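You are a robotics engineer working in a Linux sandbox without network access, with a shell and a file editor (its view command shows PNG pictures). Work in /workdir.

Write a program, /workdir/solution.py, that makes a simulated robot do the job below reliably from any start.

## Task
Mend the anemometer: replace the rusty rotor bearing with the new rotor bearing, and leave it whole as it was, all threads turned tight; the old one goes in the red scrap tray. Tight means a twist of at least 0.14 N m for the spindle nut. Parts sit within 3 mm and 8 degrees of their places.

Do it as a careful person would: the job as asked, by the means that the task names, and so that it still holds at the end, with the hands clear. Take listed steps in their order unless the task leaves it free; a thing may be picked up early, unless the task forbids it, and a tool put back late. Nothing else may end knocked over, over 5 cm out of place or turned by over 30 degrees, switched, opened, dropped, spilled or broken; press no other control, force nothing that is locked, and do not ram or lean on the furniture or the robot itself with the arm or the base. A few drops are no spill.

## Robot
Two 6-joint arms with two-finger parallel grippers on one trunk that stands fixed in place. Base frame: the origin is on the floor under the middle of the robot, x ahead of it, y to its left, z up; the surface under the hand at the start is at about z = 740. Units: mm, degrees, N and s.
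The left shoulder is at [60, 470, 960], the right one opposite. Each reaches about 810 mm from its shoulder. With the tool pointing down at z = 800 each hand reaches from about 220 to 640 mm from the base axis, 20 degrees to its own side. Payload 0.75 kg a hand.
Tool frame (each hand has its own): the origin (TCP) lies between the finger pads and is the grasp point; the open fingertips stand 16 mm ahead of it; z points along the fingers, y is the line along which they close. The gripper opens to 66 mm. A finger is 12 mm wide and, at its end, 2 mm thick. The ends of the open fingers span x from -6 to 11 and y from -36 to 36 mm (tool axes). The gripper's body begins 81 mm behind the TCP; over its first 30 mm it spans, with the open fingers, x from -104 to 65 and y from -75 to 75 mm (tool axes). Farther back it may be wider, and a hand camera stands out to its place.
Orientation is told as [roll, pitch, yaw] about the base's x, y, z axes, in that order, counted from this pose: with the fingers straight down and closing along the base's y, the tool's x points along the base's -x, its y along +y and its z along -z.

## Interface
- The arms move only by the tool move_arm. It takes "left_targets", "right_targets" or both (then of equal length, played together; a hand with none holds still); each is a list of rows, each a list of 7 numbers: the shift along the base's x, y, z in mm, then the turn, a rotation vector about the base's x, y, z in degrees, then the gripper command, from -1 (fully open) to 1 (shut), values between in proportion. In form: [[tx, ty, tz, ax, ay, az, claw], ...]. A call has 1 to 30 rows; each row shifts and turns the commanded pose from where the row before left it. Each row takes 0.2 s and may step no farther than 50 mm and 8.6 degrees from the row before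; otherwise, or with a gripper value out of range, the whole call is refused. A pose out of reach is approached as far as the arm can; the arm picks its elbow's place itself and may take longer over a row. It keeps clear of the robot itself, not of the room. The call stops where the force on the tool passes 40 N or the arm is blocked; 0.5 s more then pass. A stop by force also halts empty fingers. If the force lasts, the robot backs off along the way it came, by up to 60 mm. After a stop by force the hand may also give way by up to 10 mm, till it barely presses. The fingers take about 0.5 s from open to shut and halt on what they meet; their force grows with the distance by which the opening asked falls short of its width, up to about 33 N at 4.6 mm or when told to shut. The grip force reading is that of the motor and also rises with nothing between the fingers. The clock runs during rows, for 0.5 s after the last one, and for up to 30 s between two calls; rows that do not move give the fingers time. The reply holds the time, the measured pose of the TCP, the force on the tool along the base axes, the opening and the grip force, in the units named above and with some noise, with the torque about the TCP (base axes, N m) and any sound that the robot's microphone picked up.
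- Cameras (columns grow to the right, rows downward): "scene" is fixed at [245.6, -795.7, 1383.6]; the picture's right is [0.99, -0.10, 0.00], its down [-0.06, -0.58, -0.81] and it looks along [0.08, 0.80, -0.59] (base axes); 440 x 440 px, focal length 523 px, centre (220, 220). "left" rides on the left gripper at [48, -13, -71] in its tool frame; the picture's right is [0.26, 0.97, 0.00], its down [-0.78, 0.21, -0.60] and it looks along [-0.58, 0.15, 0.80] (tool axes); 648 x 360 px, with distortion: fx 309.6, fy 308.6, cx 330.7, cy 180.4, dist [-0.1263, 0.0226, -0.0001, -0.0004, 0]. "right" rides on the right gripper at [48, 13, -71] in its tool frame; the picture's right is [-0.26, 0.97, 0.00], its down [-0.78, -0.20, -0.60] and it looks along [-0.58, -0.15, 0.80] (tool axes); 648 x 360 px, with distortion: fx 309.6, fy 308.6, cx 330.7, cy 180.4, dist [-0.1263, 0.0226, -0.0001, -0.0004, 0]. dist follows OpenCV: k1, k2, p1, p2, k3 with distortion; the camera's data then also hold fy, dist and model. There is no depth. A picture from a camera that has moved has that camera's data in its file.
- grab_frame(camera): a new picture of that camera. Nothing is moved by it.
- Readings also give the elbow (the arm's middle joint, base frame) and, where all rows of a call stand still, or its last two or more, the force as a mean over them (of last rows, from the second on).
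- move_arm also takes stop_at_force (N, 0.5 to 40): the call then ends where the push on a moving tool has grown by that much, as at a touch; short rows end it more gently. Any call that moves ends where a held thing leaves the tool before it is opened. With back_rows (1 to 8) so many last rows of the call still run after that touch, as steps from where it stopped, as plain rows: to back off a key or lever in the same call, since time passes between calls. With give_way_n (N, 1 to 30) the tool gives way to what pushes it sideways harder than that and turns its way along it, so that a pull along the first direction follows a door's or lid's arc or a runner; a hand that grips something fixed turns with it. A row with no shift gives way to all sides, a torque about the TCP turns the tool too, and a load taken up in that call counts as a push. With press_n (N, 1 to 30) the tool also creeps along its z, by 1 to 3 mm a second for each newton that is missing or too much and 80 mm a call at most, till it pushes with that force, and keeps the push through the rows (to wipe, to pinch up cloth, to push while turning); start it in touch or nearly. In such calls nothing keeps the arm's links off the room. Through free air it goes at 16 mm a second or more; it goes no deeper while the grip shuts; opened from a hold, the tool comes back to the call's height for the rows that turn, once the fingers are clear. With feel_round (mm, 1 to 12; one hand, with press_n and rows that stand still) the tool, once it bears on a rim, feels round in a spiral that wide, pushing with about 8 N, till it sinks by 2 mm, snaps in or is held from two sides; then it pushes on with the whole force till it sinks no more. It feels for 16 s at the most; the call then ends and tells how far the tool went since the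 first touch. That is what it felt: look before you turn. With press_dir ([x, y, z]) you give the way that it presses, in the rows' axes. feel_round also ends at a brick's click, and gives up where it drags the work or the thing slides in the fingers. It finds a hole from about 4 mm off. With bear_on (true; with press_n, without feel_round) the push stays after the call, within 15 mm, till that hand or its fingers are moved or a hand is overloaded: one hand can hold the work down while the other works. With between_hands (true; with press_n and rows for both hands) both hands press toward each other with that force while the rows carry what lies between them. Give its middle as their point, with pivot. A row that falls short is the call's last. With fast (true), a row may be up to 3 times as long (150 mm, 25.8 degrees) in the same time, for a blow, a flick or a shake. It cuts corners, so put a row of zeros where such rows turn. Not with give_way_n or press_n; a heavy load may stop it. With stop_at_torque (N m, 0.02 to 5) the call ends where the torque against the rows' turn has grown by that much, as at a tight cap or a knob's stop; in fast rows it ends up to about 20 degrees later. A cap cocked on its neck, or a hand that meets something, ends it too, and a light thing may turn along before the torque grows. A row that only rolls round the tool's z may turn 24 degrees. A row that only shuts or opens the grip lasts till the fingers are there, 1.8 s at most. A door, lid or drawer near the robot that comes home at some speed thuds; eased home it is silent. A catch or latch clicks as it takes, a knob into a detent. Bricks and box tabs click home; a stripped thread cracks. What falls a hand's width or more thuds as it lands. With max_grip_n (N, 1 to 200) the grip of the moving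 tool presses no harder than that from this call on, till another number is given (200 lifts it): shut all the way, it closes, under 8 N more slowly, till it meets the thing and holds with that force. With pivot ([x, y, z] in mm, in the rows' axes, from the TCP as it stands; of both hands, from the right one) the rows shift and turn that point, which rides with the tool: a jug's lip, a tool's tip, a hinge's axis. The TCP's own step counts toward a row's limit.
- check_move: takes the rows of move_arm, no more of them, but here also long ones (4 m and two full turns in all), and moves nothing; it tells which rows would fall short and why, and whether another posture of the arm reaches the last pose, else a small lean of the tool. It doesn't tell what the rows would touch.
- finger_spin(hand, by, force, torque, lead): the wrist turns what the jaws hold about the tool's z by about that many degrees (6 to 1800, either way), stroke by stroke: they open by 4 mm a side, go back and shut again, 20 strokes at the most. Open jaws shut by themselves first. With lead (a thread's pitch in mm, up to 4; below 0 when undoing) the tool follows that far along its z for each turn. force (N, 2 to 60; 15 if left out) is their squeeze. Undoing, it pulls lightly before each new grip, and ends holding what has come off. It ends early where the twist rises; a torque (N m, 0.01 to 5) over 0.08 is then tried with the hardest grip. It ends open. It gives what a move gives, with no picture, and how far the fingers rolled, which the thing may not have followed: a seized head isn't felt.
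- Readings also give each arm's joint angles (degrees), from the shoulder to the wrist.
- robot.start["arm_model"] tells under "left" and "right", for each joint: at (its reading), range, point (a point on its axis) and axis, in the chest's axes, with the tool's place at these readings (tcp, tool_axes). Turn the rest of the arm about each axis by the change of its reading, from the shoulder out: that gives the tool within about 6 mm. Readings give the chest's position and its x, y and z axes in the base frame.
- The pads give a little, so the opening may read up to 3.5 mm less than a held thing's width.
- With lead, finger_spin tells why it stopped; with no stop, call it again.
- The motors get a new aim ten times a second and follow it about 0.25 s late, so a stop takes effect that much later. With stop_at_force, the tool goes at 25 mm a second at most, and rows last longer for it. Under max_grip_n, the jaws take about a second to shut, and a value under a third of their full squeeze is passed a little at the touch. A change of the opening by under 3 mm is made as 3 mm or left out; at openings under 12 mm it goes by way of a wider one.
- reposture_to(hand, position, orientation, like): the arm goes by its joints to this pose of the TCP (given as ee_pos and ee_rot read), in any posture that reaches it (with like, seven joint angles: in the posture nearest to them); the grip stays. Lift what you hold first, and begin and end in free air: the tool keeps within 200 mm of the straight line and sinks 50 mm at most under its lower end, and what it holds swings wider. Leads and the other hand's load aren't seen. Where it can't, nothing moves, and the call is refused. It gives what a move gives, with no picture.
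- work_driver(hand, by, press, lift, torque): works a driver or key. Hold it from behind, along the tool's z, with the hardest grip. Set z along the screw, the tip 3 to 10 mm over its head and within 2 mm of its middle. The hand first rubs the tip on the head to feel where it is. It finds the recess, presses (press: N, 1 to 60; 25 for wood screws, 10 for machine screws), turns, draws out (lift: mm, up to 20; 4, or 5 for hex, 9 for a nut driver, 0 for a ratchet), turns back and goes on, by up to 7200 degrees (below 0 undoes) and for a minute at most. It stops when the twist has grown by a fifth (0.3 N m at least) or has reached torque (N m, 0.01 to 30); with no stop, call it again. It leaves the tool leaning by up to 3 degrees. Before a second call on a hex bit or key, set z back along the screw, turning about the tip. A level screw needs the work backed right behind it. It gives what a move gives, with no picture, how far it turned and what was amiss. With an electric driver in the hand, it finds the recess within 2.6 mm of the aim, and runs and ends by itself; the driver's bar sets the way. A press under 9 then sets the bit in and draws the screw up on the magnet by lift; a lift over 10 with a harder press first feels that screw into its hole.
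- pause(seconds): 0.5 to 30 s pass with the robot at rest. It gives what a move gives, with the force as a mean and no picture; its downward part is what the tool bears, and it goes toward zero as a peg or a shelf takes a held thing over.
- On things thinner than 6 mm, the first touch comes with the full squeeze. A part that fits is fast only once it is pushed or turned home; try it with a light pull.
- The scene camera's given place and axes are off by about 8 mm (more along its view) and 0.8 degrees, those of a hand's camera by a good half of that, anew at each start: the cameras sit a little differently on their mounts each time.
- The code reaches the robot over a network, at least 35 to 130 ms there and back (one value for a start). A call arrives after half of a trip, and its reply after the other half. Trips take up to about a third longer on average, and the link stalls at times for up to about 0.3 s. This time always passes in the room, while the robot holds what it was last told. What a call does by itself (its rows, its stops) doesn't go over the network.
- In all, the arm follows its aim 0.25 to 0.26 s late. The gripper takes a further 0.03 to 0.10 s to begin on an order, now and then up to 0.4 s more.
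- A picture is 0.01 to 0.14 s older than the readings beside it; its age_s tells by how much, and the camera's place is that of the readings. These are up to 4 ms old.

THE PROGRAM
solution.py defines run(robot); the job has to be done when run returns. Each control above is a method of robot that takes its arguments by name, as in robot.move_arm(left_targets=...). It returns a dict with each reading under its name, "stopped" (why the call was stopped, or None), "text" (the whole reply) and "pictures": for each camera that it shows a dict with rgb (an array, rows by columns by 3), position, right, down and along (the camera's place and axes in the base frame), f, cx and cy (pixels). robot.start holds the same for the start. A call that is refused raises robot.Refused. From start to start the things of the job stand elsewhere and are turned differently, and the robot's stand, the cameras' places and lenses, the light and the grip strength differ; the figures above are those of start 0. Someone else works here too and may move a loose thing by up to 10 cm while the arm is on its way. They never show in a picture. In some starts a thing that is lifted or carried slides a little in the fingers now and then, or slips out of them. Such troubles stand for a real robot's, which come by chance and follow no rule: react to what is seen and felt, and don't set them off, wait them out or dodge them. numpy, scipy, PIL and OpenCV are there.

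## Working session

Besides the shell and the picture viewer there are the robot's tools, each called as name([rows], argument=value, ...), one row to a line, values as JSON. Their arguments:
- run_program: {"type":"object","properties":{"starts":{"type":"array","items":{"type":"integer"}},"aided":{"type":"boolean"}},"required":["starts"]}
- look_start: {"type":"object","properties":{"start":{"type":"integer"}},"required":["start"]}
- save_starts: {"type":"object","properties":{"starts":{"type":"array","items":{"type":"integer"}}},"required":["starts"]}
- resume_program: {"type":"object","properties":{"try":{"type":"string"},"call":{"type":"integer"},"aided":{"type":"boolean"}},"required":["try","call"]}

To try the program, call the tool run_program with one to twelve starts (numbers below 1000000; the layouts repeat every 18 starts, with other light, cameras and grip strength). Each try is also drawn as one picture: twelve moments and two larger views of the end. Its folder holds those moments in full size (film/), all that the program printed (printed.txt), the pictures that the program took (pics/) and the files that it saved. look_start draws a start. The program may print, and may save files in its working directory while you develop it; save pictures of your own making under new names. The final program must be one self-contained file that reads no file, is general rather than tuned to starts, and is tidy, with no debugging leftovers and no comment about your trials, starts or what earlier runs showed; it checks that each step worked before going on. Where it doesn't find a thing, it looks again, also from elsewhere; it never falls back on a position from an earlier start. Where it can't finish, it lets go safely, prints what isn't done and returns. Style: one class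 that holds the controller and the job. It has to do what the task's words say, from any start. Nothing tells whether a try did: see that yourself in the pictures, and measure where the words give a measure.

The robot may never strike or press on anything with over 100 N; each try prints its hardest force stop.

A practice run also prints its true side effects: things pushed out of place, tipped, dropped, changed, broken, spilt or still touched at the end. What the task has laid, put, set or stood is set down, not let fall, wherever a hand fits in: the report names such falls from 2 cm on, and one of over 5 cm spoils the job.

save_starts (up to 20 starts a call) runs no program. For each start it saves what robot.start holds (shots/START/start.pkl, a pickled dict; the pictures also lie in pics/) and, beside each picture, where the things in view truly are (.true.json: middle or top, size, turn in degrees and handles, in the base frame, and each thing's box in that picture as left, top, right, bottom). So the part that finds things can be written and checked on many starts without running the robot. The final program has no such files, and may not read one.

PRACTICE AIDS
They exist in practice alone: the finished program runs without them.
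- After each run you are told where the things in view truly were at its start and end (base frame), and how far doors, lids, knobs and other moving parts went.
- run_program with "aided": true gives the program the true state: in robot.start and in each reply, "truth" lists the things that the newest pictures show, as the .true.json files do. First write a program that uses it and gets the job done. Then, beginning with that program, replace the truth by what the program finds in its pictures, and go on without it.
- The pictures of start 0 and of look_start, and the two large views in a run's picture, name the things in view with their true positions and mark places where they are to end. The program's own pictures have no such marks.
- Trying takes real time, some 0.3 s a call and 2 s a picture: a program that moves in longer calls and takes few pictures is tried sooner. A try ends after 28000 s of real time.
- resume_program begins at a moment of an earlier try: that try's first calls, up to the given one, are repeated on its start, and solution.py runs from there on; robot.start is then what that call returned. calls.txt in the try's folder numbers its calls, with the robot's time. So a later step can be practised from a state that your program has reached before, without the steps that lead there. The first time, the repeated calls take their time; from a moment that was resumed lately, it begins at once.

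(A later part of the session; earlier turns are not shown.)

```bash
cd /workdir/dev; cat p1_geometry.py; cat clean.py; cat dr.sh br.sh sm.sh
```

```text
"""Mend the anemometer: change its rusty rotor bearing for the new one.

The working arm calibrates itself on the anemometer, whose shape is known. Every part is then
found by fitting its outline to the hand camera's pictures, on the board and in the fingers.
Lengths are in mm; poses are 4 x 4 matrices.
"""
from collections import namedtuple
from contextlib import suppress
from itertools import product
from types import SimpleNamespace

import cv2
import numpy as np
from scipy.optimize import least_squares
from scipy.spatial import cKDTree
from scipy.spatial.transform import Rotation

# ---------------------------------------------------------------------------------------------
# Poses
# ---------------------------------------------------------------------------------------------

UP = np.array([0.0, 0.0, 1.0])
FINGERS_DOWN = np.diag([-1.0, 1.0, -1.0])
DEG = np.pi / 180


def frame(rotation=None, place=None):
    pose = np.eye(4)
    if rotation is not None:
        pose[:3, :3] = rotation
    if place is not None:
        pose[:3, 3] = place
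    return pose


def inverse(pose):
    return frame(pose[:3, :3].T, -pose[:3, :3].T @ pose[:3, 3])


def apply(pose, points):
    return np.asarray(points, float) @ pose[:3, :3].T + pose[:3, 3]


def turn(vector):
    return Rotation.from_rotvec(vector).as_matrix()


def spin(degrees):
    return turn(UP * degrees * DEG)


def twist(step):
    """The pose made of a shift and a rotation vector."""
    return frame(turn(step[3:]), step[:3])


def offset(goal, pose):
    """Shift and rotation vector, in the common frame's axes, that lead from pose to goal."""
    return np.r_[goal[:3, 3] - pose[:3, 3], Rotation.from_matrix(goal[:3, :3] @ pose[:3, :3].T).as_rotvec()]


def shifted(pose, shift):
    return frame(pose[:3, :3], pose[:3, 3] + shift)


def backed(tool, distance):
    return tool @ frame(None, -UP * distance)


def squared_up(matrix):
    u, _, v = np.linalg.svd(np.asarray(matrix, float))
    return u @ v


def unit(vectors):
    vectors = np.asarray(vectors, float)
    return vectors / np.maximum(np.linalg.norm(vectors, axis=-1, keepdims=True), 1e-9)


def beyond(vector, slack):
    """The vector, shortened by the slack."""
    return unit(vector) * max(0.0, np.linalg.norm(vector) - slack)


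def bearing_of(vector):
    return np.degrees(np.arctan2(vector[1], vector[0]))


def wrap(degrees, period=360):
    return (degrees + period / 2) % period - period / 2


def yaw_of(pose):
    return bearing_of(pose[:3, 0])


def tilt_of(pose):
    return np.degrees(np.arccos(np.clip(pose[2, 2], -1, 1)))


def upright(pose):
    return frame(spin(yaw_of(pose)), pose[:3, 3])


def tool_pose(place, yaw, lean=0.0):
    """Fingers down, the camera facing along yaw; lean swings the fingertips that way too."""
    return frame(spin(yaw) @ turn([0, -lean * DEG, 0]) @ FINGERS_DOWN, place)


def upright_lean(grasp):
    """The tool's lean at which a part that is held like this stands upright."""
    return np.degrees(np.arctan2(-grasp[0, 2], -grasp[2, 2]))


def beliefs(shift, rotation):
    """Information matrix for these spreads of the place (mm) and the rotation (degrees)."""
    spread = np.r_[np.broadcast_to(shift, 3), np.broadcast_to(rotation, 3) * DEG]
    return np.diag(spread ** -2.0)


# ---------------------------------------------------------------------------------------------
# Arm kinematics
# ---------------------------------------------------------------------------------------------

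JOINTS = [0, 1, 3, 4, 5, 6]


def arm_chain(start, hand):
    model = start["arm_model"][hand]
    chest = frame(squared_up(np.transpose(start["chest axes"])), start["chest position"])
    return SimpleNamespace(
        rest=np.radians(model["at"])[JOINTS],
        limits=np.radians(model["range"])[JOINTS],
        points=apply(chest, model["point"])[JOINTS],
        axes=unit(np.array(model["axis"])[JOINTS] @ chest[:3, :3].T),
        tool=chest @ frame(squared_up(np.transpose(model["tool_axes"])), model["tcp"]),
    )


def forward(chain, joints):
    """The tool's pose and its Jacobian."""
    pose, points, axes = np.eye(4), [], []
    for point, axis, rotation in zip(chain.points, chain.axes, turn(chain.axes * (joints - chain.rest)[:, None])):
        points.append(apply(pose, point))
        axes.append(pose[:3, :3] @ axis)
        pose = pose @ frame(rotation, point - rotation @ point)
    pose = pose @ chain.tool
    return pose, np.vstack([np.cross(axes, pose[:3, 3] - np.array(points)).T, np.transpose(axes)])


def solve_joints(chain, goal, joints):
    """Joint angles near the given ones that reach the goal, or None."""
    for _ in range(25):
        pose, jacobian = forward(chain, joints)
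        error = offset(goal, pose)
        if np.linalg.norm(error[:3]) < 0.01 and np.linalg.norm(error[3:]) < 1e-4:
            return joints
        step = np.linalg.lstsq(jacobian, error, rcond=None)[0]
        joints = joints + step * min(1, 0.5 / np.abs(step).max())
    return None


"""build ../solution.py without the logging"""
import re,ast,subprocess
src=''.join(open(f).read() for f in ('p1_geometry.py','p2_shapes.py','p3_vision.py','p4_job.py'))
out=[]
for line in src.split('\n'):
    s=line.strip()
    if re.match(r'(L|tr|keep|mark)\(',s) or re.match(r'if .*: L\(',s): continue
    if s.startswith('return mark('): line=line[:line.index('return')]+'return None'
    out.append(line)
src='\n'.join(out).rstrip()+'\n\n\ndef run(robot):\n    Mender(robot).mend()\n'
src=src.replace('except InterruptedError as setback:','except InterruptedError:')
src=re.sub(r'self\.remove\(top\)\n\s+return None','return self.remove(top)',src)
tree=ast.parse(src)
open('../solution.py','w').write(src); open('final.txt','w').write(src)
names={n.id for n in ast.walk(tree) if isinstance(n,ast.Name)}
print('leftover',names&{'L','U','tr','keep','mark','traceback'})
import collections
loads=collections.Counter([n.id for n in ast.walk(tree) if isinstance(n,ast.Name) and isinstance(n.ctx,ast.Load)]+[n.attr for n in ast.walk(tree) if isinstance(n,ast.Attribute) and isinstance(n.ctx,ast.Load)])
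for n in ast.walk(tree):
    if isinstance(n,ast.FunctionDef):
        if not loads[n.name] and n.name not in('run','__init__'): print('unused def',n.name)
        st={m.id for m in ast.walk(n) if isinstance(m,ast.Name) and isinstance(m.ctx,ast.Store)}|{a.arg for a in n.args.args}
        ld={m.id for m in ast.walk(n) if isinstance(m,ast.Name) and isinstance(m.ctx,ast.Load)}
        if st-ld-{'_'}: print('unused in',n.name,st-ld-{'_'})
for n in tree.body:
    if isinstance(n,ast.Assign) and not loads[n.targets[0].id]: print('unused const',n.targets[0].id)
    if isinstance(n,(ast.Import,ast.ImportFrom)):
        for a in n.names:
            if not loads[a.asname or a.name]: print('unused import',a.name)
for k,l in enumerate(src.split('\n')):
    if len(l)>120: print('long',k+1,len(l))
print(len(src.split('\n')),'lines')
#!/bin/bash
cd /workdir/runs; n=${1:-$(ls -d 0* | tail -1 | cut -c1-3)}
for d in ${n}_*; do echo "== $d"; awk '/^DROP/{print; n=NR} /^   T /&&NR==n+1{print} /^SETBACK/&&!/dropped/{print} /MISSED|OUT OF|NOT BARE|^RuntimeError|^[A-Za-z]*Error:|ALIGN/{print} /^KEEP on_/{print}' $d/dbg.txt | cut -c1-130; done
#!/bin/bash
# brief log
cd /workdir/runs; d=${1:-$(ls -d 0* 1* 2>/dev/null| tail -1)}; echo $d; grep -v "^    settle\|^    nudge\|^cal\|^  body\|^  lift\|^    twist\|^  stroke\|torque grew\|^  nut lifts\|^  held\|^  lowered\|^friction\|^res \|^found\|^  on spindle\|T body\|T anemometer\|40 plate$\|40 red$" $d/dbg.txt | cut -c1-${W:-170} | sed 's/np.float64//g; s/array//g; s/anemometer //'
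#!/bin/bash
# summary of the runs with this number
cd /workdir/runs; n=${1:-$(ls -d 0* | tail -1 | cut -c1-3)}
for d in ${n}_*; do echo "== $d: $(grep KEEP $d/dbg.txt | awk '{printf "%s:%s ",$2,$4}')"; grep "SETBACK\|MISSED\|OUT OF\|STOPPED\|Error\|NOT BARE\|GIVE" $d/dbg.txt | grep -v "torque grew\|raise " | cut -c1-${W:-150} | sed 's/np.float64//g; s/array//g' | head -${N:-12}; done
```

```bash
cd /workdir/dev; cat p2_shapes.py
```

```text
# ---------------------------------------------------------------------------------------------
# Shapes, each in its own frame: the origin is the middle of the underside
# ---------------------------------------------------------------------------------------------

Cone = namedtuple("Cone", "a b radius_a radius_b stuff rims")
Slab = namedtuple("Slab", "low high stuff")

# Brightness, how much it varies with the light, and warmth (red less blue).
STUFFS = {
    "board": (120, 25, 0), "plate": (100, 15, -40), "rail": (160, 20, 0), "red": (90, 25, 140),
    "white": (190, 20, 5), "white flank": (170, 20, 5), "black": (55, 15, 0), "black top": (60, 15, 0),
    "brass": (110, 60, 100), "brass top": (100, 60, 99), "rust": (70, 25, 60), "old seal": (70, 20, 0),
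    "steel": (130, 70, 0), "shaft": (90, 50, 0), "seal": (110, 40, -70), "hole": (40, 15, 0), "bore": (110, 70, 0),
}
COLOURED = {stuff for stuff, (_, _, warmth) in STUFFS.items() if abs(warmth) > 20}
# Where green lies between blue (0) and red (1).
HUES = {"red": (-0.2, 0.3), "rust": (0.13, 0.5), "brass": (0.5, 1.3), "brass top": (0.5, 1.3)}


def ring(low, high, radius, stuff, top_radius=None, rims=(True, True)):
    return Cone(UP * low, UP * high, radius, top_radius or radius, stuff, rims)


def face(height, *discs, side=1):
    """Discs, given as radius and stuff, painted one over the other on a top face or an underside."""
    return [ring(height - side, height + 0.02 * k * side, radius, stuff, rims=(False, True))
            for k, (radius, stuff) in enumerate(discs, 1)]


def slab(low, high, stuff):
    return Slab(np.array(low, float), np.array(high, float), stuff)


def rotor_shape():
    solids = [ring(0, 20, 17, "black")] + face(20, (16.98, "black top"), (4.6, "bore"))
    for k in range(3):
        root, joint, mouth, waist, tip = [
            spin(120 * k) @ [x, y, 9.8] for x, y in ((10, 0), (52, 0), (71.2, 9.05), (71.2, -6.7), (71.2, -13.9))
        ]
        solids += [Cone(root, joint, 2.85, 2.85, "black", (False, False)),
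                   Cone(mouth, waist, 20.8, 13.4, "black", (True, True)),
                   Cone(waist, tip, 13.4, 2.2, "black", (False, True))]
    return solids


def body_shape():
    solids = [slab([-45.4, -45.4, 0], [45.4, 45.4, 7.7], "plate")]
    for near, far in ((45.9, 51.6), (-51.6, -45.9)):
        solids += [slab([near, -38, 0], [far, 38, 7.7], "rail"), slab([-38, near, 0], [38, far, 7.7], "rail")]
    return solids + [
        ring(7.7, 23, 14.4, "white flank"), ring(23, 50.3, 22, "white flank"),
        ring(50.3, 62, 22, "white", 10, (False, True)), ring(62, 111.3, 4, "shaft", rims=(True, False)),
        ring(111.3, 119.3, 4, "steel", rims=(True, False)), ring(119.3, 121, 4, "steel", 2.8, (False, True))]


def bearing_shape(metal, seal):
    discs = (11.35, seal), (7.55, metal), (5.1, "hole")
    return [ring(0, 14, 13.7, metal)] + face(14, *discs) + face(0, *discs, side=-1)


def cowl_shape():
    return [ring(0, 9, 19.1, "white flank"), ring(9, 14, 19.1, "white", 10, (False, True)),
            *face(14, (4.6, "bore")), *face(0, (19.08, "white"), (4.6, "bore"), side=-1)]


def nut_shape():
    return [ring(0, 9.3, 8.2, "brass"), ring(9.3, 20, 14.1, "brass"), *face(20, (14.08, "brass top"), (4.2, "hole")),
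            *face(9.3, (14.08, "brass top"), side=-1), *face(0, (8.18, "brass top"), (4.8, "hole"), side=-1)]


SHAPES = {
    "body": body_shape(),
    "tray": [slab([-55, -45, 0], [55, 45, 28], "red"), slab([-55.1, -45.1, 0], [55.1, 45.1, 1], "red")],
    "rusty bearing": bearing_shape("rust", "old seal"),
    "new bearing": bearing_shape("steel", "seal"),
    "rotor": rotor_shape(),
    "cowl": cowl_shape(),
    "nut": nut_shape(),
}

# A part's seat on the spindle, its height and its width between the fingers; how far above its
# underside the fingertips reach in an upright grip, and the middle of the band that they hold;
# and the tilts at which it can rest, each with how far off it may be let go and still settle there.
Part = namedtuple("Part", "seat height width fingertips waist tilts")
PARTS = {
    "rusty bearing": Part(62, 14, 27, 3, 7, {0: 30, 90: 20}),
    "new bearing": Part(62, 14, 27, 3, 7, {0: 30, 90: 20}),
    "rotor": Part(76, 20, 33, 7, 11, {0: 12, 180: 12}),
    "cowl": Part(96, 14, 37, 2, 5.5, {0: 30, 90: 7, 180: 20}),
    "nut": Part(110, 20, 26.5, 4, 14.8, {0: 20, 57: 9, 90: 18, 180: 20}),
}
ASSEMBLY = ("new bearing", "rotor", "cowl", "nut")
SPINDLE_TOP = 121
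THREAD_LENGTH = 8
THREAD_PITCH = 1.25
BOARD_HEIGHT = 750
BOARD_CORNERS = np.array([[-190, -360], [130, 360]])
BOARD_THICKNESS = 10
TRAY_FLOOR = 4
TRAY_INSIDE = np.array([49, 39])
PLATE_TOP = 10
PLATE_EDGE = 50
FINGERTIP = 16.4
FINGERTIP_CORNERS = np.array([[-2, 0, FINGERTIP], [8, 0, FINGERTIP]])
FULL_OPENING = 66
LEANS = range(-40, 49, 8)


def moved(solids, pose):
    return [s._replace(a=apply(pose, s.a), b=apply(pose, s.b)) for s in solids]


def first_hit(solid, eye, rays):
    """Distance along each ray to the solid; infinite where it misses."""
    with np.errstate(all="ignore"):
        if isinstance(solid, Slab):
            a, b = (solid.low - eye) / rays, (solid.high - eye) / rays
            enter, leave = np.minimum(a, b).max(1), np.maximum(a, b).min(1)
            return np.where((enter < leave) & (enter > 0), enter, np.inf)
        length = np.linalg.norm(solid.b - solid.a)
        axis = (solid.b - solid.a) / length
        eye_along, ray_along = (eye - solid.a) @ axis, rays @ axis
        eye_across, ray_across = eye - solid.a - eye_along * axis, rays - ray_along[:, None] * axis
        slope = (solid.radius_b - solid.radius_a) / length
        radius = solid.radius_a + slope * eye_along
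        a = (ray_across ** 2).sum(1) - (slope * ray_along) ** 2
        b = ray_across @ eye_across - radius * slope * ray_along
        root = np.sqrt(b * b - a * (eye_across @ eye_across - radius ** 2))
        best = np.full(len(rays), np.inf)
        for t in ((-b - root) / a, (-b + root) / a):
            along = eye_along + t * ray_along
            best = np.where((along >= 0) & (along <= length) & (t > 0) & (t < best), t, best)
        for along, radius in ((0, solid.radius_a), (length, solid.radius_b)):
            t = (along - eye_along) / ray_along
            inside = ((eye_across + t[:, None] * ray_across) ** 2).sum(1) <= radius ** 2
            best = np.where(inside & (t > 0) & (t < best), t, best)
        return best


def segment(a, b, step):
    count = max(2, int(np.linalg.norm(b - a) / step + 0.37))
    return a + (b - a) * ((np.arange(count) + 0.5) / count)[:, None], np.tile(unit(b - a), (count, 1))


def cross_axes(axis):
    first = unit(np.cross(axis, [1, 0, 0] if abs(axis[0]) < 0.8 else [0, 1, 0]))
    return first, np.cross(axis, first)


def contours(solid, eye, step):
    """Points and directions along the solid's rims and, as seen from the eye, its flanks."""
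    if isinstance(solid, Slab):
        (x0, y0, _), (x1, y1, z) = solid.low, solid.high
        corners = np.array([[x0, y0, z], [x1, y0, z], [x1, y1, z], [x0, y1, z]], float)
        return [segment(corners[k - 1], corners[k], step) for k in range(4)]
    length = np.linalg.norm(solid.b - solid.a)
    axis = (solid.b - solid.a) / length
    u, v = cross_axes(axis)
    lines = []
    for middle, radius, shown in zip((solid.a, solid.b), (solid.radius_a, solid.radius_b), solid.rims):
        if shown:
            t = np.linspace(0, 2 * np.pi, max(12, int(6.3 * radius / step + 0.37)), endpoint=False)[:, None]
            lines.append((middle + radius * (np.cos(t) * u + np.sin(t) * v), np.cos(t) * v - np.sin(t) * u))
    sight = eye - solid.a
    radius = solid.radius_a + (solid.radius_b - solid.radius_a) / length * (sight @ axis)
    cosine = radius / max(np.hypot(sight @ u, sight @ v), 1e-6)
    if length > 1 and abs(cosine) < 1:
        for side in (-1, 1):
            t = np.arctan2(sight @ v, sight @ u) + side * np.arccos(cosine)
            out = np.cos(t) * u + np.sin(t) * v
            lines.append(segment(solid.a + solid.radius_a * out, solid.b + solid.radius_b * out, step))
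    return lines


def outline_of(solids, step=5):
    """Points along all rims and flanks of the solids."""
    points = []
    for solid in solids:
        if isinstance(solid, Cone):
            solid = solid._replace(rims=(True, True))
        points += [line for line, _ in contours(solid, np.array([1e3, 1e3, 1e3]), step)]
    return np.vstack(points)


def lowest(shape, pose):
    return apply(pose, outline_of(shape))[:, 2].min()


def middle_of(name, pose):
    return apply(pose, UP * (PARTS[name].waist if name in PARTS else 0))


def resting_poses(name, tilt, places, yaws=None):
    """The poses in which a loose thing can lie at these places, tipped over by the tilt."""
    tilted = frame(turn([0, tilt * DEG, 0]))
    tilted[:3, 3] = -middle_of(name, tilted)[0], 0, -lowest(SHAPES[name], tilted) if name in PARTS else 0
    if yaws is None and name in ("tray", "rotor"):
        yaws = range(0, 180, 15) if name == "tray" else range(0, 120, 10)
    elif yaws is None:
        yaws = range(0, 180 if "bearing" in name else 360, 24) if tilt % 180 else [0]
    return [frame(spin(yaw), place) @ tilted for place in places for yaw in yaws]


def settled_poses(name, pose, level):
    """The poses into which a loose thing may have settled from this one."""
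    tilt = min(PARTS[name].tilts if name in PARTS else (0,), key=lambda tilt: abs(tilt - tilt_of(pose)))
    yaws = bearing_of(pose[:3, 2]) + np.array([0, -15, 15]) if tilt % 180 else [yaw_of(pose) + tilt]
    return resting_poses(name, tilt, [[*middle_of(name, pose)[:2], level]], yaws)


def visible_edges(solids, eye, step, ground):
    """Edge points that the eye sees, with the change of brightness and warmth across each."""
    lines = [line for solid in solids for line in contours(solid, eye, step)]
    points, tangents = (np.vstack(column) for column in zip(*lines))
    distance = np.linalg.norm(points - eye, axis=1)
    rays = (points - eye) / distance[:, None]
    across = np.cross(rays, tangents)
    slant, across = np.linalg.norm(across, axis=1), unit(across)
    looks = np.array([STUFFS[solid.stuff] for solid in solids] + [STUFFS[ground]], float)
    both = np.vstack([rays + 5e-4 * across, rays - 5e-4 * across])
    hits = np.array([first_hit(solid, eye, both) for solid in solids])
    depths = hits.min(0).reshape(2, -1)
    ahead, behind = looks[np.where(np.isfinite(depths), hits.argmin(0).reshape(2, -1), -1)]
    change = ahead - behind
    sure = np.abs(change[:, 0]) >= ahead[:, 1] + behind[:, 1]
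    contrast = np.stack([np.sign(change[:, 0]) * sure, np.sign(change[:, 2]) * (np.abs(change[:, 2]) > 20)], 1)
    seen = (depths.max(0) > distance - 0.6) & (depths.min(0) > distance - 3) & (slant > 0.2) & change.any(1)
    return SimpleNamespace(points=points[seen], tangents=tangents[seen], across=across[seen],
                           contrast=contrast[seen], index=np.flatnonzero(seen))


def finger_lines(opening, side, length):
    """Ends of a finger's outer edge, its tip and its inner edge, in the tool frame."""
    near, far = (np.array([x, side * opening / 2, FINGERTIP]) for x in (8.0, -1.8))
    outer = near + [0, side * 2.05, 0]
    return [(outer + length * np.array([0.203, side * 0.432, -1]), outer), (near, far),
            (far, far + length * np.array([-0.352, side * 0.097, -1]))]


def finger_edges(opening):
    points, tangents, across = [], [], []
    for side in (-1, 1):
        inside = np.array([3, side * (opening / 2 + 3), 0])
        for a, b in finger_lines(opening, side, 26):
            along, direction = segment(a + unit(b - a), b - unit(b - a), 1.0)
            points.append(along)
            tangents.append(direction)
            across.append(unit(along - inside))
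    points, tangents, across = np.vstack(points), np.vstack(tangents), np.vstack(across)
    return SimpleNamespace(points=points, tangents=tangents, across=across,
                           contrast=np.tile([1.0, 0.0], (len(points), 1)), index=np.arange(len(points)))


def hand_clearance(tool, opening, points):
    """How far the nearest of the points stays from the fingers, the camera and the gripper's body."""
    x, y, z = apply(inverse(tool), points).T
    y, back = np.abs(y), FINGERTIP - z
    fingers = [-back, back - 90, -2 - 0.352 * back - x, x - 8 - 0.203 * back, y - opening / 2 - 2 - 0.432 * back]
    rail = [88 - back, -28 - x, x - 31, y - 76]
    camera = [76 - back, 25 - x, x - 68, y - 28]
    bracket = [97 - back, -106 - x, x + 20, y - 25]
    wrist = [105 - back, back - 290, np.hypot(x, y) - 50]
    return min(np.max(gaps, axis=0).min() for gaps in (fingers, rail, camera, bracket, wrist))


def grip_pose(name, pose, yaw, lean=0.0):
    """Where the tool takes a part that is at this pose, with the fingertips clear of what it rests on."""
    part = PARTS[name]
    pads = apply(pose, UP * (part.fingertips + 5 if tilt_of(pose) < 25 else part.waist))
    grip = tool_pose(pads, yaw, lean) @ frame(None, [-1.8, 0, 5 - FINGERTIP])
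    gap = apply(grip, FINGERTIP_CORNERS)[:, 2].min() - lowest(SHAPES[name][:2], pose)
    return shifted(grip, UP * max(0, 2 - gap))


def grasp_of(name, tool, pose):
    """A part's pose in the tool's frame once the fingers have squared it up; a bearing has no top or bottom."""
    seen, waist = inverse(tool) @ pose, UP * PARTS[name].waist
    rotation = turn([0, np.arctan2(seen[0, 2], seen[2, 2]), 0]) @ spin(180)
    if name == "rotor":
        rotation = rotation @ spin(wrap(yaw_of(pose) - yaw_of(tool), 120))
    elif "bearing" in name and rotation[2, 2] > 0:
        rotation = rotation @ FINGERS_DOWN
    return frame(rotation, apply(seen, waist) * [1, 0, 1] - rotation @ waist)


def ways_down(name, grasp):
    """The leans of the tool at which a held part can be let go, the most nearly upright first.

    Each comes with the tilt at which the part then rests, signed as the lean that is still lacking,
    and with how far it has to settle.
    """
    ways, level = [], upright_lean(grasp)
    for (tilt, slack), side in product(PARTS[name].tilts.items(), (1, -1)):
        flat = wrap(level - side * tilt)
        for lean in [flat] + [lean for lean in LEANS if 20 < abs(lean) < abs(flat)]:
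            if LEANS[0] - 1 < lean < LEANS[-1] + 1 and abs(lean - flat) <= slack and (side == 1 or tilt % 180):
                ways.append(SimpleNamespace(lean=lean, tilt=side * tilt, fall=abs(lean - flat)))
    return sorted(ways, key=lambda way: (abs(way.tilt), way.fall)) or [SimpleNamespace(lean=0, tilt=90, fall=45)]


def setting_pose(name, grasp, place, yaw, lean):
    """The held part's pose when it, or a fingertip, touches the ground at this place."""
    tool = tool_pose(np.zeros(3), yaw, lean)
    pose = tool @ grasp
    bottom = min(lowest(SHAPES[name], pose), apply(tool, FINGERTIP_CORNERS)[:, 2].min())
    return shifted(pose, place - np.r_[middle_of(name, pose)[:2], bottom])
```

```bash
cd /workdir/dev; grep -n "DROP\|SETBACK\|GIVE\|grip \|Error" ../runs/046_start12/printed.txt | tail -30; grep -n -A25 "GIVE UP" ../runs/046_start12/printed.txt | cut -c1-200 | head -50
```

```text
(no output)
```

```bash
cd /workdir/dev; ls ../runs/046_start12 | head -30; grep -n "DROP\|SETBACK\|GIVE\|  grip \|Error" ../runs/046_start12/dbg.txt | tail -20 | cut -c1-200; grep -n -A25 "GIVE UP" ../runs/046_start12/dbg.txt | cut -c1-200 | head -50
```

```text
calls.txt
dbg.txt
film
film.png
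log.pkl
pics
printed.txt
solution.py
state_drop1.pkl
state_drop2.pkl
state_drop3.pkl
state_drop4.pkl
state_drop5.pkl
state_drop6.pkl
state_on_new.pkl
state_on_rotor.pkl
state_ready.pkl
320:  grip new bearing cost 0.0 (0, 'lean', 0)
324:DROP new bearing #355 [ 478.24 -184.39  861.12]
327:SETBACK dropped
335:  grip new bearing cost 0.0 (0, 'lean', 0)
336:  grip new bearing cost 0.0 (0, 'lean', 0)
337:  grip new bearing cost 0.0 (0, 'lean', 0)
340:  grip new bearing cost 0.0 (0, 'lean', 0)
413:  grip rotor cost 0.02 (1, 'lean', 0)
414:  grip rotor cost 0.02 (1, 'lean', 0)
415:  grip rotor cost 0.02 (1, 'lean', 0)
419:  grip rotor cost 0.0 (0, 'lean', 0)
422:DROP rotor #453 [446.87 -55.58 910.87]
425:SETBACK dropped
437:  grip cowl cost 118.33 (-76, 'lean', 48)
438:  grip cowl cost 118.33 (-76, 'lean', 48)
439:  grip cowl cost 118.33 (-76, 'lean', 48)
440:GIVE UP Traceback (most recent call last):
457:    grip = self.approach(name)
462:    raise RuntimeError("a place is out of the arm's reach")
463:RuntimeError: a place is out of the arm's reach
440:GIVE UP Traceback (most recent call last):
441-  File "solution.py", line 1901, in mend
442-    self.work()
443-    ~~~~~~~~~^^
444-  File "solution.py", line 1873, in work
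445-    self.step()
446-    ~~~~~~~~~^^
447-  File "solution.py", line 1852, in step
448-    return self.install(ASSEMBLY[self.seated])
449-           ~~~~~~~~~~~~^^^^^^^^^^^^^^^^^^^^^^^
450-  File "solution.py", line 1775, in install
451-    self.fetch(name)
452-    ~~~~~~~~~~^^^^^^
453-  File "solution.py", line 1814, in fetch
454-    self.take(choice)
455-    ~~~~~~~~~^^^^^^^^
456-  File "solution.py", line 1413, in take
457-    grip = self.approach(name)
458-  File "solution.py", line 1390, in approach
459-    self.travel(self.within_reach(backed(grip, 38)))
460-                ~~~~~~~~~~~~~~~~~^^^^^^^^^^^^^^^^^^
461-  File "solution.py", line 903, in within_reach
462-    raise RuntimeError("a place is out of the arm's reach")
463-RuntimeError: a place is out of the arm's reach
464-
```

```bash
cd /workdir/dev; cat p3_vision.py; cat rec.py; cat f2.py
```

```text
# ---------------------------------------------------------------------------------------------
# Pictures
# ---------------------------------------------------------------------------------------------


def make_view(picture):
    """A picture as brightness and warmth, balanced so that its grey parts are a middle grey."""
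    rgb = np.asarray(picture["rgb"], np.float32)
    bright = rgb.mean(2)
    grey = (np.ptp(rgb, axis=2) < 0.25 * bright) & (bright > np.percentile(bright, 45))
    rgb = rgb * (125 / np.median(rgb[grey] if grey.any() else rgb.reshape(-1, 3) + 1, axis=0))
    axes = np.transpose([picture["right"], picture["down"], picture["along"]])
    return SimpleNamespace(
        rgb=rgb, tones=np.dstack([rgb.mean(2), rgb[..., 0] - rgb[..., 2]]),
        focal=np.array([picture["f"], picture.get("fy", picture["f"])]),
        centre=np.array([picture["cx"], picture["cy"]]),
        distortion=np.array(picture.get("dist", np.zeros(5)), float),
        pose=frame(squared_up(axes), picture["position"]), hidden=np.zeros(bright.shape, np.uint8), ground="board",
    )


def project(view, points):
    """Pixels of points in the camera's frame."""
    flat = points[..., :2] / np.maximum(points[..., 2:], 1.0)
    x, y = flat[..., :1], flat[..., 1:]
    r2 = np.minimum(x * x + y * y, 2.5)
    k1, k2, p1, p2, k3 = view.distortion
    skew = np.concatenate([2 * p1 * x * y + p2 * (r2 + 2 * x * x), p1 * (r2 + 2 * y * y) + 2 * p2 * x * y], -1)
    return (flat * (1 + r2 * (k1 + r2 * (k2 + r2 * k3))) + skew) * view.focal + view.centre


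def pixels_of(view, points):
    """Pixels of points in the base frame."""
    return project(view, apply(inverse(view.pose), points))


def rays_of(view, pixels):
    """Directions in the base frame in which these pixels look."""
    pixels = np.asarray(pixels, float)
    rays = np.concatenate([(pixels - view.centre) / view.focal, np.ones_like(pixels[..., :1])], -1)
    for _ in range(12):
        rays[..., :2] += (pixels - project(view, rays)) / view.focal
    return unit(rays @ view.pose[:3, :3].T)


def at_height(view, pixels, height):
    rays, eye = rays_of(view, pixels), view.pose[:3, 3]
    return eye + rays * (height - eye[2]) / np.minimum(rays[..., 2:], -1e-3)


def sample(image, pixels):
    grid = np.float32(pixels).reshape(len(pixels), -1, 2)
    values = cv2.remap(image, grid, None, cv2.INTER_LINEAR, borderMode=cv2.BORDER_REPLICATE)
    return values.reshape(pixels.shape[:-1] + image.shape[2:])


def in_sight(view, pixels):
    rows, columns = view.hidden.shape
    u, v = np.moveaxis(np.clip(pixels, -1, 10000).astype(int), -1, 0)
    inside = (u > 3) & (u < columns - 4) & (v > 3) & (v < rows - 4)
    return inside & (view.hidden[np.clip(v, 0, rows - 1), np.clip(u, 0, columns - 1)] == 0)


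def hide(view, points, margin=3):
    """Leave out of all fits what lies behind the hull of these points of the base frame."""
    hull = cv2.convexHull(np.int32(np.clip(pixels_of(view, points), -3000, 3000)))
    cv2.fillConvexPoly(view.hidden, hull, 1)
    cv2.polylines(view.hidden, [hull], True, 1, 2 * margin)


def without(view, *things):
    """The same view with these things, each a shape and its pose, left out, but for slabs that others may lie on."""
    view = SimpleNamespace(**{**vars(view), "hidden": view.hidden.copy()})
    for shape, pose in things:
        for solid in shape:
            points = apply(pose, outline_of([solid]))
            if isinstance(solid, Cone) and apply(inverse(view.pose), points)[:, 2].min() > 10:
                hide(view, points)
    return view


def lay_out(view, edges, pose):
    """Where the edges of a thing at this pose fall in the picture, and their normals there."""
    pixels = pixels_of(view, apply(pose, edges.points))
    along = unit(pixels_of(view, apply(pose, edges.points + 0.1 * edges.tangents)) - pixels)
    normals = np.stack([-along[:, 1], along[:, 0]], 1)
    ahead = pixels_of(view, apply(pose, edges.points + 0.1 * edges.across)) - pixels
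    return pixels, along, normals * np.sign((ahead * normals).sum(1))[:, None]


def edge_strength(slopes, contrast):
    """How well slopes of brightness and warmth match the contrast that is expected."""
    bright, warm = contrast[..., 0], contrast[..., 1]
    unsigned = np.where(warm == 0, 1.0, 0.4) * np.abs(slopes[..., 0])
    return np.where(bright == 0, unsigned, bright * slopes[..., 0]) + warm * slopes[..., 1]


def nearest_edges(view, pixels, along, normals, contrast, reach):
    """How far along each normal the picture's edge lies, and whether there is one."""
    steps = np.arange(-reach - 1, reach + 1.01, 0.5)
    line = pixels[:, None] + steps[None, :, None] * normals[:, None]
    tones = np.mean([sample(view.tones, line + k * along[:, None]) for k in (-1, 0, 1)], axis=0)
    strength = edge_strength(tones[:, 2:] - tones[:, :-2], contrast[:, None])
    before, here, after, steps = strength[:, :-2], strength[:, 1:-1], strength[:, 2:], steps[2:-2]
    peak = (here >= before) & (here > after) & (here > 5)
    merit = np.where(peak, np.sqrt(np.abs(here)) * np.exp(-0.5 * (steps / reach) ** 2), 0)
    best = (np.arange(len(pixels)), merit.argmax(1))
    bend = np.minimum(before[best] - 2 * here[best] + after[best], -1e-6)
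    return steps[best[1]] + 0.25 * np.clip((before[best] - after[best]) / bend, -1, 1), peak[best]


def is_large(shape):
    return isinstance(shape, list) and (len(shape) > 9 or isinstance(shape[0], Slab))


def edges_for(view, shape, pose, step):
    """A shape is a list of solids, or edges that are the same from everywhere."""
    if isinstance(shape, list):
        return visible_edges(shape, apply(inverse(pose), view.pose[:3, 3]), step, view.ground)
    return shape


def fit(view, shape, pose, prior, reaches=(6, 4, 3, 2, 2), expected=None):
    """Move the shape from this pose till its edges lie on the picture's.

    The prior is the information about the expected pose, in the thing's own axes. The result
    holds the pose, the share of edge points that met an edge, the share that was in sight, and
    the information that the picture gave.
    """
    expected = pose if expected is None else expected
    result = SimpleNamespace(pose=pose, match=0.0, shown=0.0, information=np.zeros((6, 6)))
    for reach in reaches:
        edges = edges_for(view, shape, pose, 1.5 if is_large(shape) else 0.8)
        pixels, along, normals = lay_out(view, edges, pose)
        shown = in_sight(view, pixels)
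        if shown.sum() < 15:
            return result
        pixels, along, normals, points = pixels[shown], along[shown], normals[shown], edges.points[shown]
        distance, found = nearest_edges(view, pixels, along, normals, edges.contrast[shown], reach)
        nudges = np.diag([1e-2] * 3 + [1e-4] * 3)
        jacobian = np.transpose([
            ((pixels_of(view, apply(pose @ twist(nudge), points)) - pixels) * normals).sum(1) / nudge.max()
            for nudge in nudges])
        pull, step = prior @ offset(inverse(pose) @ expected, np.eye(4)), np.zeros(6)
        for _ in range(6):
            residual = distance - jacobian @ step
            weight = found / (1 + (4 * residual / reach) ** 2) / reach
            information = jacobian.T @ (jacobian * weight[:, None])
            step = np.linalg.solve(information + prior, jacobian.T @ (weight * distance) + pull)
        pose = pose @ twist(step)
    close = found & (np.abs(distance - jacobian @ step) < 0.8)
    return SimpleNamespace(pose=pose, match=close.mean(), shown=shown.mean(), information=information)


def surface_points(view, shape, pose, count):
    """Where a grid of sight lines meets the thing, and the stuff there."""
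    outline = pixels_of(view, apply(pose, outline_of(shape, 10)))
    grid = np.stack(np.meshgrid(*np.linspace(outline.min(0), outline.max(0), count).T), -1).reshape(-1, 2)
    eye, rays = view.pose[:3, 3], rays_of(view, grid)
    hits = np.array([first_hit(solid, apply(inverse(pose), eye), rays @ pose[:3, :3]) for solid in shape])
    met = np.isfinite(hits.min(0))
    return eye + rays[met] * hits.min(0)[met, None], np.array([solid.stuff for solid in shape])[hits.argmin(0)[met]]


def looks_like(stuff, colours):
    """Whether the stuff can have these colours."""
    (usual, spread, warmth), (red, green, blue) = STUFFS[stuff], np.moveaxis(colours, -1, 0)
    bright, warm = (red + green + blue) / 3, red - blue
    if stuff not in COLOURED:
        return (np.abs(warm) < 15 + 0.1 * bright) & ((spread > 30) | (bright > 0.3 * usual) & (bright < 1.8 * usual))
    fits = (warm / warmth > 0.25 * np.minimum(1, bright / usual)) & (warm / warmth < 2.2 * bright / usual)
    if stuff in HUES:
        fits &= (green - blue > HUES[stuff][0] * warm) & (green - blue < HUES[stuff][1] * warm)
    return fits


def has_tint(shape, colours):
    """Whether these colours are those of one of the shape's coloured stuffs."""
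    tints = [looks_like(stuff, colours) for stuff in COLOURED & {solid.stuff for solid in shape}]
    return np.any(tints + [np.zeros(colours.shape[:-1], bool)], axis=0)


def may_show(shape, stuff, colours):
    """Whether this stuff of the shape can show these colours: glare whitens metal, and blur tinges what is grey."""
    if stuff in COLOURED:
        return looks_like(stuff, colours) | (STUFFS[stuff][1] > 50) & (colours.mean(-1) > 160)
    return looks_like(stuff, colours) | has_tint(shape, colours)


def stands_out(shape, colours):
    """Which of these colours, most of them the board's, may belong to the shape."""
    if COLOURED & {solid.stuff for solid in shape}:
        return has_tint(shape, colours)
    bright, stuff = colours.mean(-1), shape[0].stuff
    return looks_like(stuff, colours) & ((bright - np.median(bright)) / (STUFFS[stuff][0] - STUFFS["board"][0]) > 0.4)


def colour_shares(view, shape, pose, slides):
    """For each slide from the pose, how much of the thing would have its right colour."""
    points, stuffs = surface_points(view, shape, pose, 8)
    right, seen = np.zeros(len(slides)), np.zeros(len(slides))
    for stuff in set(stuffs):
        pixels = pixels_of(view, points[stuffs == stuff] + slides[:, None])
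        shown = in_sight(view, pixels)
        right += (may_show(shape, stuff, sample(view.rgb, pixels)) & shown).sum(1)
        seen += shown.sum(1)
    return right / np.maximum(seen, 1)


def likely_poses(view, shape, poses, radius, step, count=3):
    """Slide the shape level from each of the poses; gives the places that match the edges best."""
    tiles = int(np.ceil(radius / 40))
    half = radius / tiles
    middles = (np.arange(tiles) * 2 + 1) * half - radius
    poses = [shifted(pose, [x, y, 0]) for pose in poses for x in middles for y in middles]
    corners = half * np.array([[0, 0, 0], [1, 1, 0], [1, -1, 0], [-1, 1, 0], [-1, -1, 0]])
    if tiles > 1:
        poses = [pose for pose in poses if in_sight(view, pixels_of(view, pose[:3, 3] + corners)).any()] or poses[:1]
    distance = np.median([np.linalg.norm(pose[:3, 3] - view.pose[:3, 3]) for pose in poses])
    blur = max(1.0, 0.45 * step * view.focal[0] / distance)
    smooth = cv2.GaussianBlur(view.tones, (0, 0), blur)
    slopes = np.dstack([cv2.Sobel(smooth, -1, 1, 0), cv2.Sobel(smooth, -1, 0, 1)]) * (blur / 8)
    line = np.arange(-half, half + step / 2, step)
    slides = np.stack(np.meshgrid(line, line, [0.0]), -1).reshape(-1, 3)
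    found = []
    for pose in poses:
        edges = edges_for(view, shape, pose, 6.0 if is_large(shape) else 2.5)
        _, _, normals = lay_out(view, edges, pose)
        pixels = pixels_of(view, apply(pose, edges.points) + slides[:, None])
        shown = in_sight(view, pixels)
        if shown.any():
            slope = sample(slopes, pixels)
            strength = edge_strength(slope[..., :2] * normals[:, :1] + slope[..., 2:] * normals[:, 1:], edges.contrast)
            merit = (np.clip(strength, -10, 10) * shown).sum(1) / np.maximum(shown.sum(1), 0.6 * len(normals))
            if isinstance(shape, list) and not is_large(shape):
                merit *= np.clip(colour_shares(view, shape, pose, slides), 0.1, 0.6)
            found.append((merit.max(), shifted(pose, slides[merit.argmax()])))
    return [pose for _, pose in sorted(found, key=lambda entry: -entry[0])[:count]]


def fit_fingers(view):
    """The tool's pose in the camera's frame, from the outline of the fingers."""
    view = SimpleNamespace(**{**vars(view), "hidden": np.zeros_like(view.hidden)})
    edges, prior = finger_edges(view.opening), beliefs(6, 0.6)
    guesses = likely_poses(view, edges, [shifted(view.tool, UP * z) for z in range(-12, 13, 3)], 12, 1.0, 2)
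    best = max((fit(view, edges, pose, prior, expected=view.tool) for pose in guesses), key=lambda found: found.match)
    best.pose = inverse(view.pose) @ best.pose
    return best


def colours_agree(view, shape, pose):
    """Whether the picture has the thing's colours at this pose."""
    points, stuffs = surface_points(view, shape, pose, 40)
    pixels = pixels_of(view, points)
    shown = in_sight(view, pixels)
    if not shown.any():
        return False
    colours, stuffs = sample(view.rgb, pixels[shown]), stuffs[shown]
    if not is_large(shape) and COLOURED & {solid.stuff for solid in shape} and has_tint(shape, colours).mean() < 0.05:
        return False
    return sum(np.mean(stuffs == stuff) * may_show(shape, stuff, np.median(colours[stuffs == stuff], axis=0))
               for stuff in set(stuffs)) > 0.75


def search(view, shape, poses, radius, step, prior, count=5, reaches=(6, 4, 3, 2, 2)):
    """The best fit of the shape within the radius of these poses; None if it is not there."""
    best = None
    for guess in likely_poses(view, shape, poses, radius, step, count):
        found = fit(view, shape, guess, prior, reaches)
        found.merit = found.match * min(1, found.shown + (0.5 if is_large(shape) and radius < 20 else 0.3))
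        if (best is None or found.merit > best.merit) and colours_agree(view, shape, found.pose):
            best = found
    return best if best is not None and best.merit > 0.55 else None



import pickle, os, time, traceback
np.set_printoptions(precision=2,suppress=True,linewidth=170)
U=np.array([1,1,1,57.3,57.3,57.3])
_LOG=[]
def L(*a):
    _LOG.append(' '.join(str(round(x,2)) if isinstance(x,(float,np.floating)) else str(x) for x in a))
class Rec:
    def __init__(s,robot):
        s._r=robot; s.start=robot.start; s.Refused=robot.Refused; s.log=[('start',{},s._strip(robot.start))]
    def _strip(s,r):
        o={k:v for k,v in r.items() if k!='pictures'}
        o['pictures']={c:{k:(cv2.imencode('.png',v[...,::-1])[1] if k=='rgb' else v) for k,v in p.items()} for c,p in r.get('pictures',{}).items()}
        return o
    def __getattr__(s,n):
        def f(**kw):
            r=getattr(s._r,n)(**kw); s.log.append((n,kw,s._strip(r)))
            if r.get('stopped'): L('  #%d'%(len(s.log)-1),n,'STOPPED',r['stopped'])
            return r
        return f
    def save(s):
        pickle.dump(s.log,open('log.pkl','wb')); open('dbg.txt','w').write('\n'.join(_LOG)+'\n')
def truth(r,name):
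    for t in r.get('truth',[]):
        if t['name']==name: return t
def keep(m,tag):
    d={k:v for k,v in vars(m).items() if k not in('robot','reply')}
    pickle.dump(d,open('state_%s.pkl'%tag,'wb')); L('KEEP',tag,'call',len(m.robot.log)-1)
def restore(robot,path):
    m=Mender.__new__(Mender); m.missing={}; m.tumbled=set(); m.decoys=[]; m.seated=0; m.scrapped=False; vars(m).update(pickle.load(open(path,'rb'))); m.robot=robot; m.reply=robot.start
    if 'right_ee_pos' not in m.reply: m.reply=robot.pause(seconds=0.5)
    return m
def run(robot):
    robot=Rec(robot)
    try: job(robot)
    except Exception: L(traceback.format_exc()); print(traceback.format_exc()[-600:])
    finally: robot.save()
def begin(robot):
    m=Mender(robot); b=truth(robot.start,'anemometer body')
    m.body=frame(spin(b['yaw']),[b['centre'][0],b['centre'][1],750])
    hand='right' if b['centre'][1]<0 else 'left'
    m.use('left' if hand=='right' else 'right'); m.go(tool_pose([280,380*m.side,1080],0))
    m.use(hand); m.calibrate(); return m
def tr(m,*names):
    r=m.robot.grab_frame(camera='scene')
    for t in r.get('truth',[]):
        if any(n in t['name'] for n in names): L('   T',t['name'],t.get('centre'),'yaw',t.get('yaw'),'tilt',t.get('tilt'),t.get('foot_top_z'))
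def st(m,tag):
    t=m.tool(); L(tag,'#%d'%(len(m.robot.log)-1),'t',m.reply['time_s'],'tool-body',t[:3,3]-m.body[:3,3],'z',-t[:2,2]*57.3,'yaw',bearing_of(-t[:3,0]),'F',np.array(m.read('force')),'T',np.array(m.read('torque')),'w',m.read('gripper_width'),'g',m.read('finger_force'))
def mark(m,tag): m.call('pause',seconds=0.5); keep(m,tag)
def job(robot):
    m=restore(robot,'/workdir/runs/040_start1/state_on_cowl.pkl')
    m.work()
```

```bash
cd /workdir/dev; awk '/DROP rusty/{p=1} p' ../runs/046_start0/dbg.txt | grep -v "^    nudge" | head -70 | cut -c1-190; cat off.py
```

```text
DROP rusty bearing #373 [ 389.1  -331.03  896.61]
   T rusty rotor bearing [367.0, -288.0, 761.0] yaw -175.0 tilt 0 [754.0, 768.0]
KEEP drop4 call 375
SETBACK dropped
   T new rotor bearing [327.0, -190.0, 757.0] yaw -45.0 tilt 0 [750.0, 764.0]
   T cup rotor [258.0, 14.0, 771.0] yaw -114.0 tilt 0 [750.0, 792.0]
   T rain cowl [405.0, -173.0, 757.0] yaw -142.0 tilt 0 [750.0, 764.0]
   T spindle nut [363.0, -221.0, 763.0] yaw 49.0 tilt 90 [745.0, 781.0]
   T rusty rotor bearing [367.0, -288.0, 761.0] yaw -175.0 tilt 0 [754.0, 768.0]
  loose rusty bearing 4 red 0.57 1.00 [  17.24 -227.59   10.57] tilt 0 to -68
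  loose rusty bearing 1 red 0.58 1.00 [  17.24 -227.58   10.59] tilt 0 to -69
  grip rusty bearing cost 0.92 (-30, 'lean', 0)
  grip rusty bearing cost 0.92 (-30, 'lean', 0)
  grip rusty bearing cost 0.92 (-30, 'lean', 0)
  loose rusty bearing 1 red 0.71 1.00 [  16.8  -227.8    11.37] tilt 0 to 13
  loose rusty bearing 1 red 0.70 1.00 [  16.79 -227.79   11.39] tilt 0 to 11
  grip rusty bearing cost 0.28 (-30, 'lean', 0)
    settle [ -1.76 -14.32 -17.61  -1.68   1.63  -1.42] [-6.4  1.2 27.9]
    settle [ -3.07  -2.12 -20.99   3.09   0.33  -3.31] [-9.3  1.1 35.8]
    settle [ -3.4   -1.68 -20.43   1.53  -0.33  -3.28] [-2.4  3.1 33.1]
    settle [ -2.72  -1.18 -20.21   0.85  -0.89  -1.06] [ 2.3  4.4 29.3]
    settle [ -2.09  -0.99 -20.31   0.64  -0.78  -0.56] [ 3.2  6.9 28.9]
    settle [ -1.77  -0.7  -20.31   0.51  -0.67   0.23] [ 6.5  8.4 25.5]
    settle [ -1.53  -0.43 -20.28   0.19  -0.84   0.75] [ 6.6  9.3 25.1]
    settle [ -1.62  -0.12 -20.08   0.17  -0.85   1.04] [ 7.   9.3 24.9]
SETBACK the fingers did not close on the rusty bearing
   T new rotor bearing [327.0, -190.0, 757.0] yaw -45.0 tilt 0 [750.0, 764.0]
   T cup rotor [258.0, 14.0, 771.0] yaw -114.0 tilt 0 [750.0, 792.0]
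   T rain cowl [405.0, -173.0, 757.0] yaw -142.0 tilt 0 [750.0, 764.0]
   T spindle nut [363.0, -221.0, 763.0] yaw 49.0 tilt 90 [745.0, 781.0]
   T rusty rotor bearing [364.0, -304.0, 761.0] yaw -173.0 tilt 0 [754.0, 768.0]
  loose rusty bearing 16 board 0.66 0.85 [117.01 390.89   3.55] tilt 89 to 163
  grip rusty bearing cost inf False
  loose rusty bearing 2 red 0.58 1.00 [  11.81 -238.77   10.31] tilt 0 to -68
  loose rusty bearing 16 red 0.55 1.00 [  -0.75 -243.47   18.03] tilt 85 to 2
  loose rusty bearing 1 red 0.59 1.00 [  11.8  -238.74   10.35] tilt 0 to -63
  grip rusty bearing cost 7.12 (-30, 'lean', 0)
  grip rusty bearing cost 7.12 (-30, 'lean', 0)
  grip rusty bearing cost 7.12 (-30, 'lean', 0)
  loose rusty bearing 1 red 0.76 1.00 [  10.98 -238.58   11.36] tilt 0 to 2
  loose rusty bearing 1 red 0.76 1.00 [  10.98 -238.57   11.36] tilt 0 to 1
  grip rusty bearing cost 6.67 (-30, 'lean', 0)
    settle [-2.28 -0.89 -5.33 -0.32  0.5  -0.06] [1.2 0.  2.1]
    settle [-0.19 -0.33 -1.85 -0.63  0.81  0.11] [0.7 0.7 2.6]
    settle [-0.48  0.49 -0.47 -0.53  1.    0.09] [1.5 0.1 2.4]
    settle [ 0.32  0.69  0.04 -0.45  0.89  0.09] [-1.4 -0.3  1.1]
  held rusty bearing 0.53 0.85 [ 0.49  1.51  1.38 -0.96 -0.36  0.  ] [ 1.76 -1.51 17.94] lean 1.37
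  loose tray 480 board 0.77 0.63 [ 136.26 -312.95    0.19] tilt 0 to 115
  loose tray 12 board 0.95 0.45 [ 148.1  -303.3    -0.09] tilt 0 to -63
  held rusty bearing 0.57 0.86 [-1.31  0.06 -0.26 -0.31  0.72 -0.  ] [ 0.46 -1.57 18.23] lean 0.65
  loose tray 480 board 0.67 0.59 [  53.96 -207.26    0.02] tilt 0 to 99
  loose tray 12 board 0.67 0.59 [  53.98 -207.27    0.  ] tilt 0 to 96
  held rusty bearing 0.52 0.86 [-0.32  0.03 -0.34 -0.15  0.01 -0.  ] [ 0.14 -1.59 18.58] lean 0.63
  loose tray 480 board 0.70 0.58 [  52.31 -205.64    0.13] tilt 0 to -93
  loose tray 12 board 0.69 0.58 [  52.05 -205.68    0.32] tilt 0 to 132
  held rusty bearing 0.53 0.86 [-0.11  0.01 -0.1  -0.08  0.05 -0.  ] [ 0.04 -1.59 18.68] lean 0.58
SETBACK the tray cannot be made out
   T new rotor bearing [327.0, -190.0, 757.0] yaw -45.0 tilt 0 [750.0, 764.0]
   T cup rotor [258.0, 14.0, 771.0] yaw -114.0 tilt 0 [750.0, 792.0]
   T rain cowl [405.0, -173.0, 757.0] yaw -142.0 tilt 0 [750.0, 764.0]
   T spindle nut [363.0, -221.0, 763.0] yaw 49.0 tilt 90 [745.0, 781.0]
   T rusty rotor bearing [403.0, -264.0, 888.0] yaw -180.0 tilt 1 [880.0, 895.0]
  loose tray 480 board 0.74 0.56 [  53.84 -209.44    0.02] tilt 0 to -89
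  loose tray 12 board 0.74 0.56 [  53.87 -209.43    0.  ] tilt 0 to -87
  held rusty bearing 0.54 0.86 [ 0.04 -0.03  0.05 -0.08 -0.07 -0.  ] [ 0.07 -1.56 18.63] lean 0.65
  loose tray 480 board 0.74 0.57 [  53.82 -207.91    0.01] tilt 0 to 98
  loose tray 12 board 0.73 0.57 [  53.83 -207.82    0.  ] tilt 0 to 95
  held rusty bearing 0.52 0.86 [-0.03 -0.01  0.03 -0.04  0.16 -0.  ] [ 0.04 -1.55 18.6 ] lean 0.49
  loose tray 480 board 0.73 0.56 [  50.91 -209.02    0.06] tilt 0 to -99
  loose tray 12 board 0.77 0.55 [  50.99 -209.16    0.  ] tilt 0 to -107
"""offline helpers: replay a run's log, rebuild views"""
import pickle,sys,time,traceback
import core
from core import *
np.set_printoptions(precision=2,suppress=True,linewidth=190)
U=core.U=np.array([1,1,1,57.3,57.3,57.3])
def say(*a): print(' '.join(str(round(x,2)) if isinstance(x,(float,np.floating)) else str(x) for x in a).replace('np.float64','').replace('array',''))
core.L=say
for n in('keep','mark','tr'): setattr(core,n,lambda *a:None)
def dec(p): return {**p,'rgb':cv2.imdecode(p['rgb'],1)[...,::-1]}
def full(r): return {**r,'pictures':{c:dec(p) for c,p in r['pictures'].items()}}
def getlog(run): return pickle.load(open('/workdir/runs/%s/log.pkl'%run,'rb'))
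class Replay:
    """gives the logged replies in order; pictures by their turn"""
    class Refused(Exception): pass
    def __init__(s,run): s.log=getlog(run); s.start=full(s.log[0][2]); s.i=0
    def __getattr__(s,n):
        def f(**kw):
            s.i+=1
            while s.log[s.i][0]!=n or (n=='grab_frame' and s.log[s.i][1]!=kw): s.i+=1
            return full(s.log[s.i][2])
        return f
def load(run,state,lo=0,hi=10**9):
    log=getlog(run)
    m=Mender.__new__(Mender); m.missing={}; m.tumbled=set(); m.decoys=[]; m.seated=0; m.scrapped=False; vars(m).update(pickle.load(open('/workdir/runs/%s.pkl'%state,'rb')))
    views=[]
    for i,(n,kw,r) in enumerate(log):
        if m.hand+'_ee_pos' in r: m.reply=r
        if n=='grab_frame' and kw['camera']==m.hand and lo<i<hi:
            v=make_view(dec(r['pictures'][m.hand])); v.joints,v.opening=m.joints(),m.read('gripper_width'); v.i=i; v.raw=dec(r['pictures'][m.hand])['rgb']; v.truth=r.get('truth')
            views.append(m.placed(v))
    return m,views
def overlay(view,items,box=None,scale=3):
    raw=view.raw if hasattr(view,'raw') else np.uint8(np.clip(view.rgb,0,255))
    im=cv2.resize(np.ascontiguousarray(raw[...,::-1]),None,fx=scale,fy=scale,interpolation=cv2.INTER_CUBIC)
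    allp=[]
    for k,(shape,pose) in enumerate(items):
        e=edges_for(view,shape,pose,1.0); px=pixels_of(view,apply(pose,e.points)); ok=in_sight(view,px); allp.append(px[ok])
        for p in px[ok]: cv2.circle(im,tuple(np.int32((p+0.5)*scale-0.5+0.5)),1,[(0,255,0),(255,0,255),(0,255,255)][k%3],-1)
    if box:
        c=np.vstack(allp[:1]).mean(0)*scale; w,h=box; x=int(np.clip(c[0]-w/2,0,im.shape[1]-w)); y=int(np.clip(c[1]-h/2,0,im.shape[0]-h)); im=im[y:y+h,x:x+w]
    return im
def sheet(ims,cols,out='/workdir/pics/m.png'):
    ims=list(ims)
    while len(ims)%cols: ims.append(np.zeros_like(ims[0]))
    cv2.imwrite(out,np.vstack([np.hstack(ims[i:i+cols]) for i in range(0,len(ims),cols)]))
```

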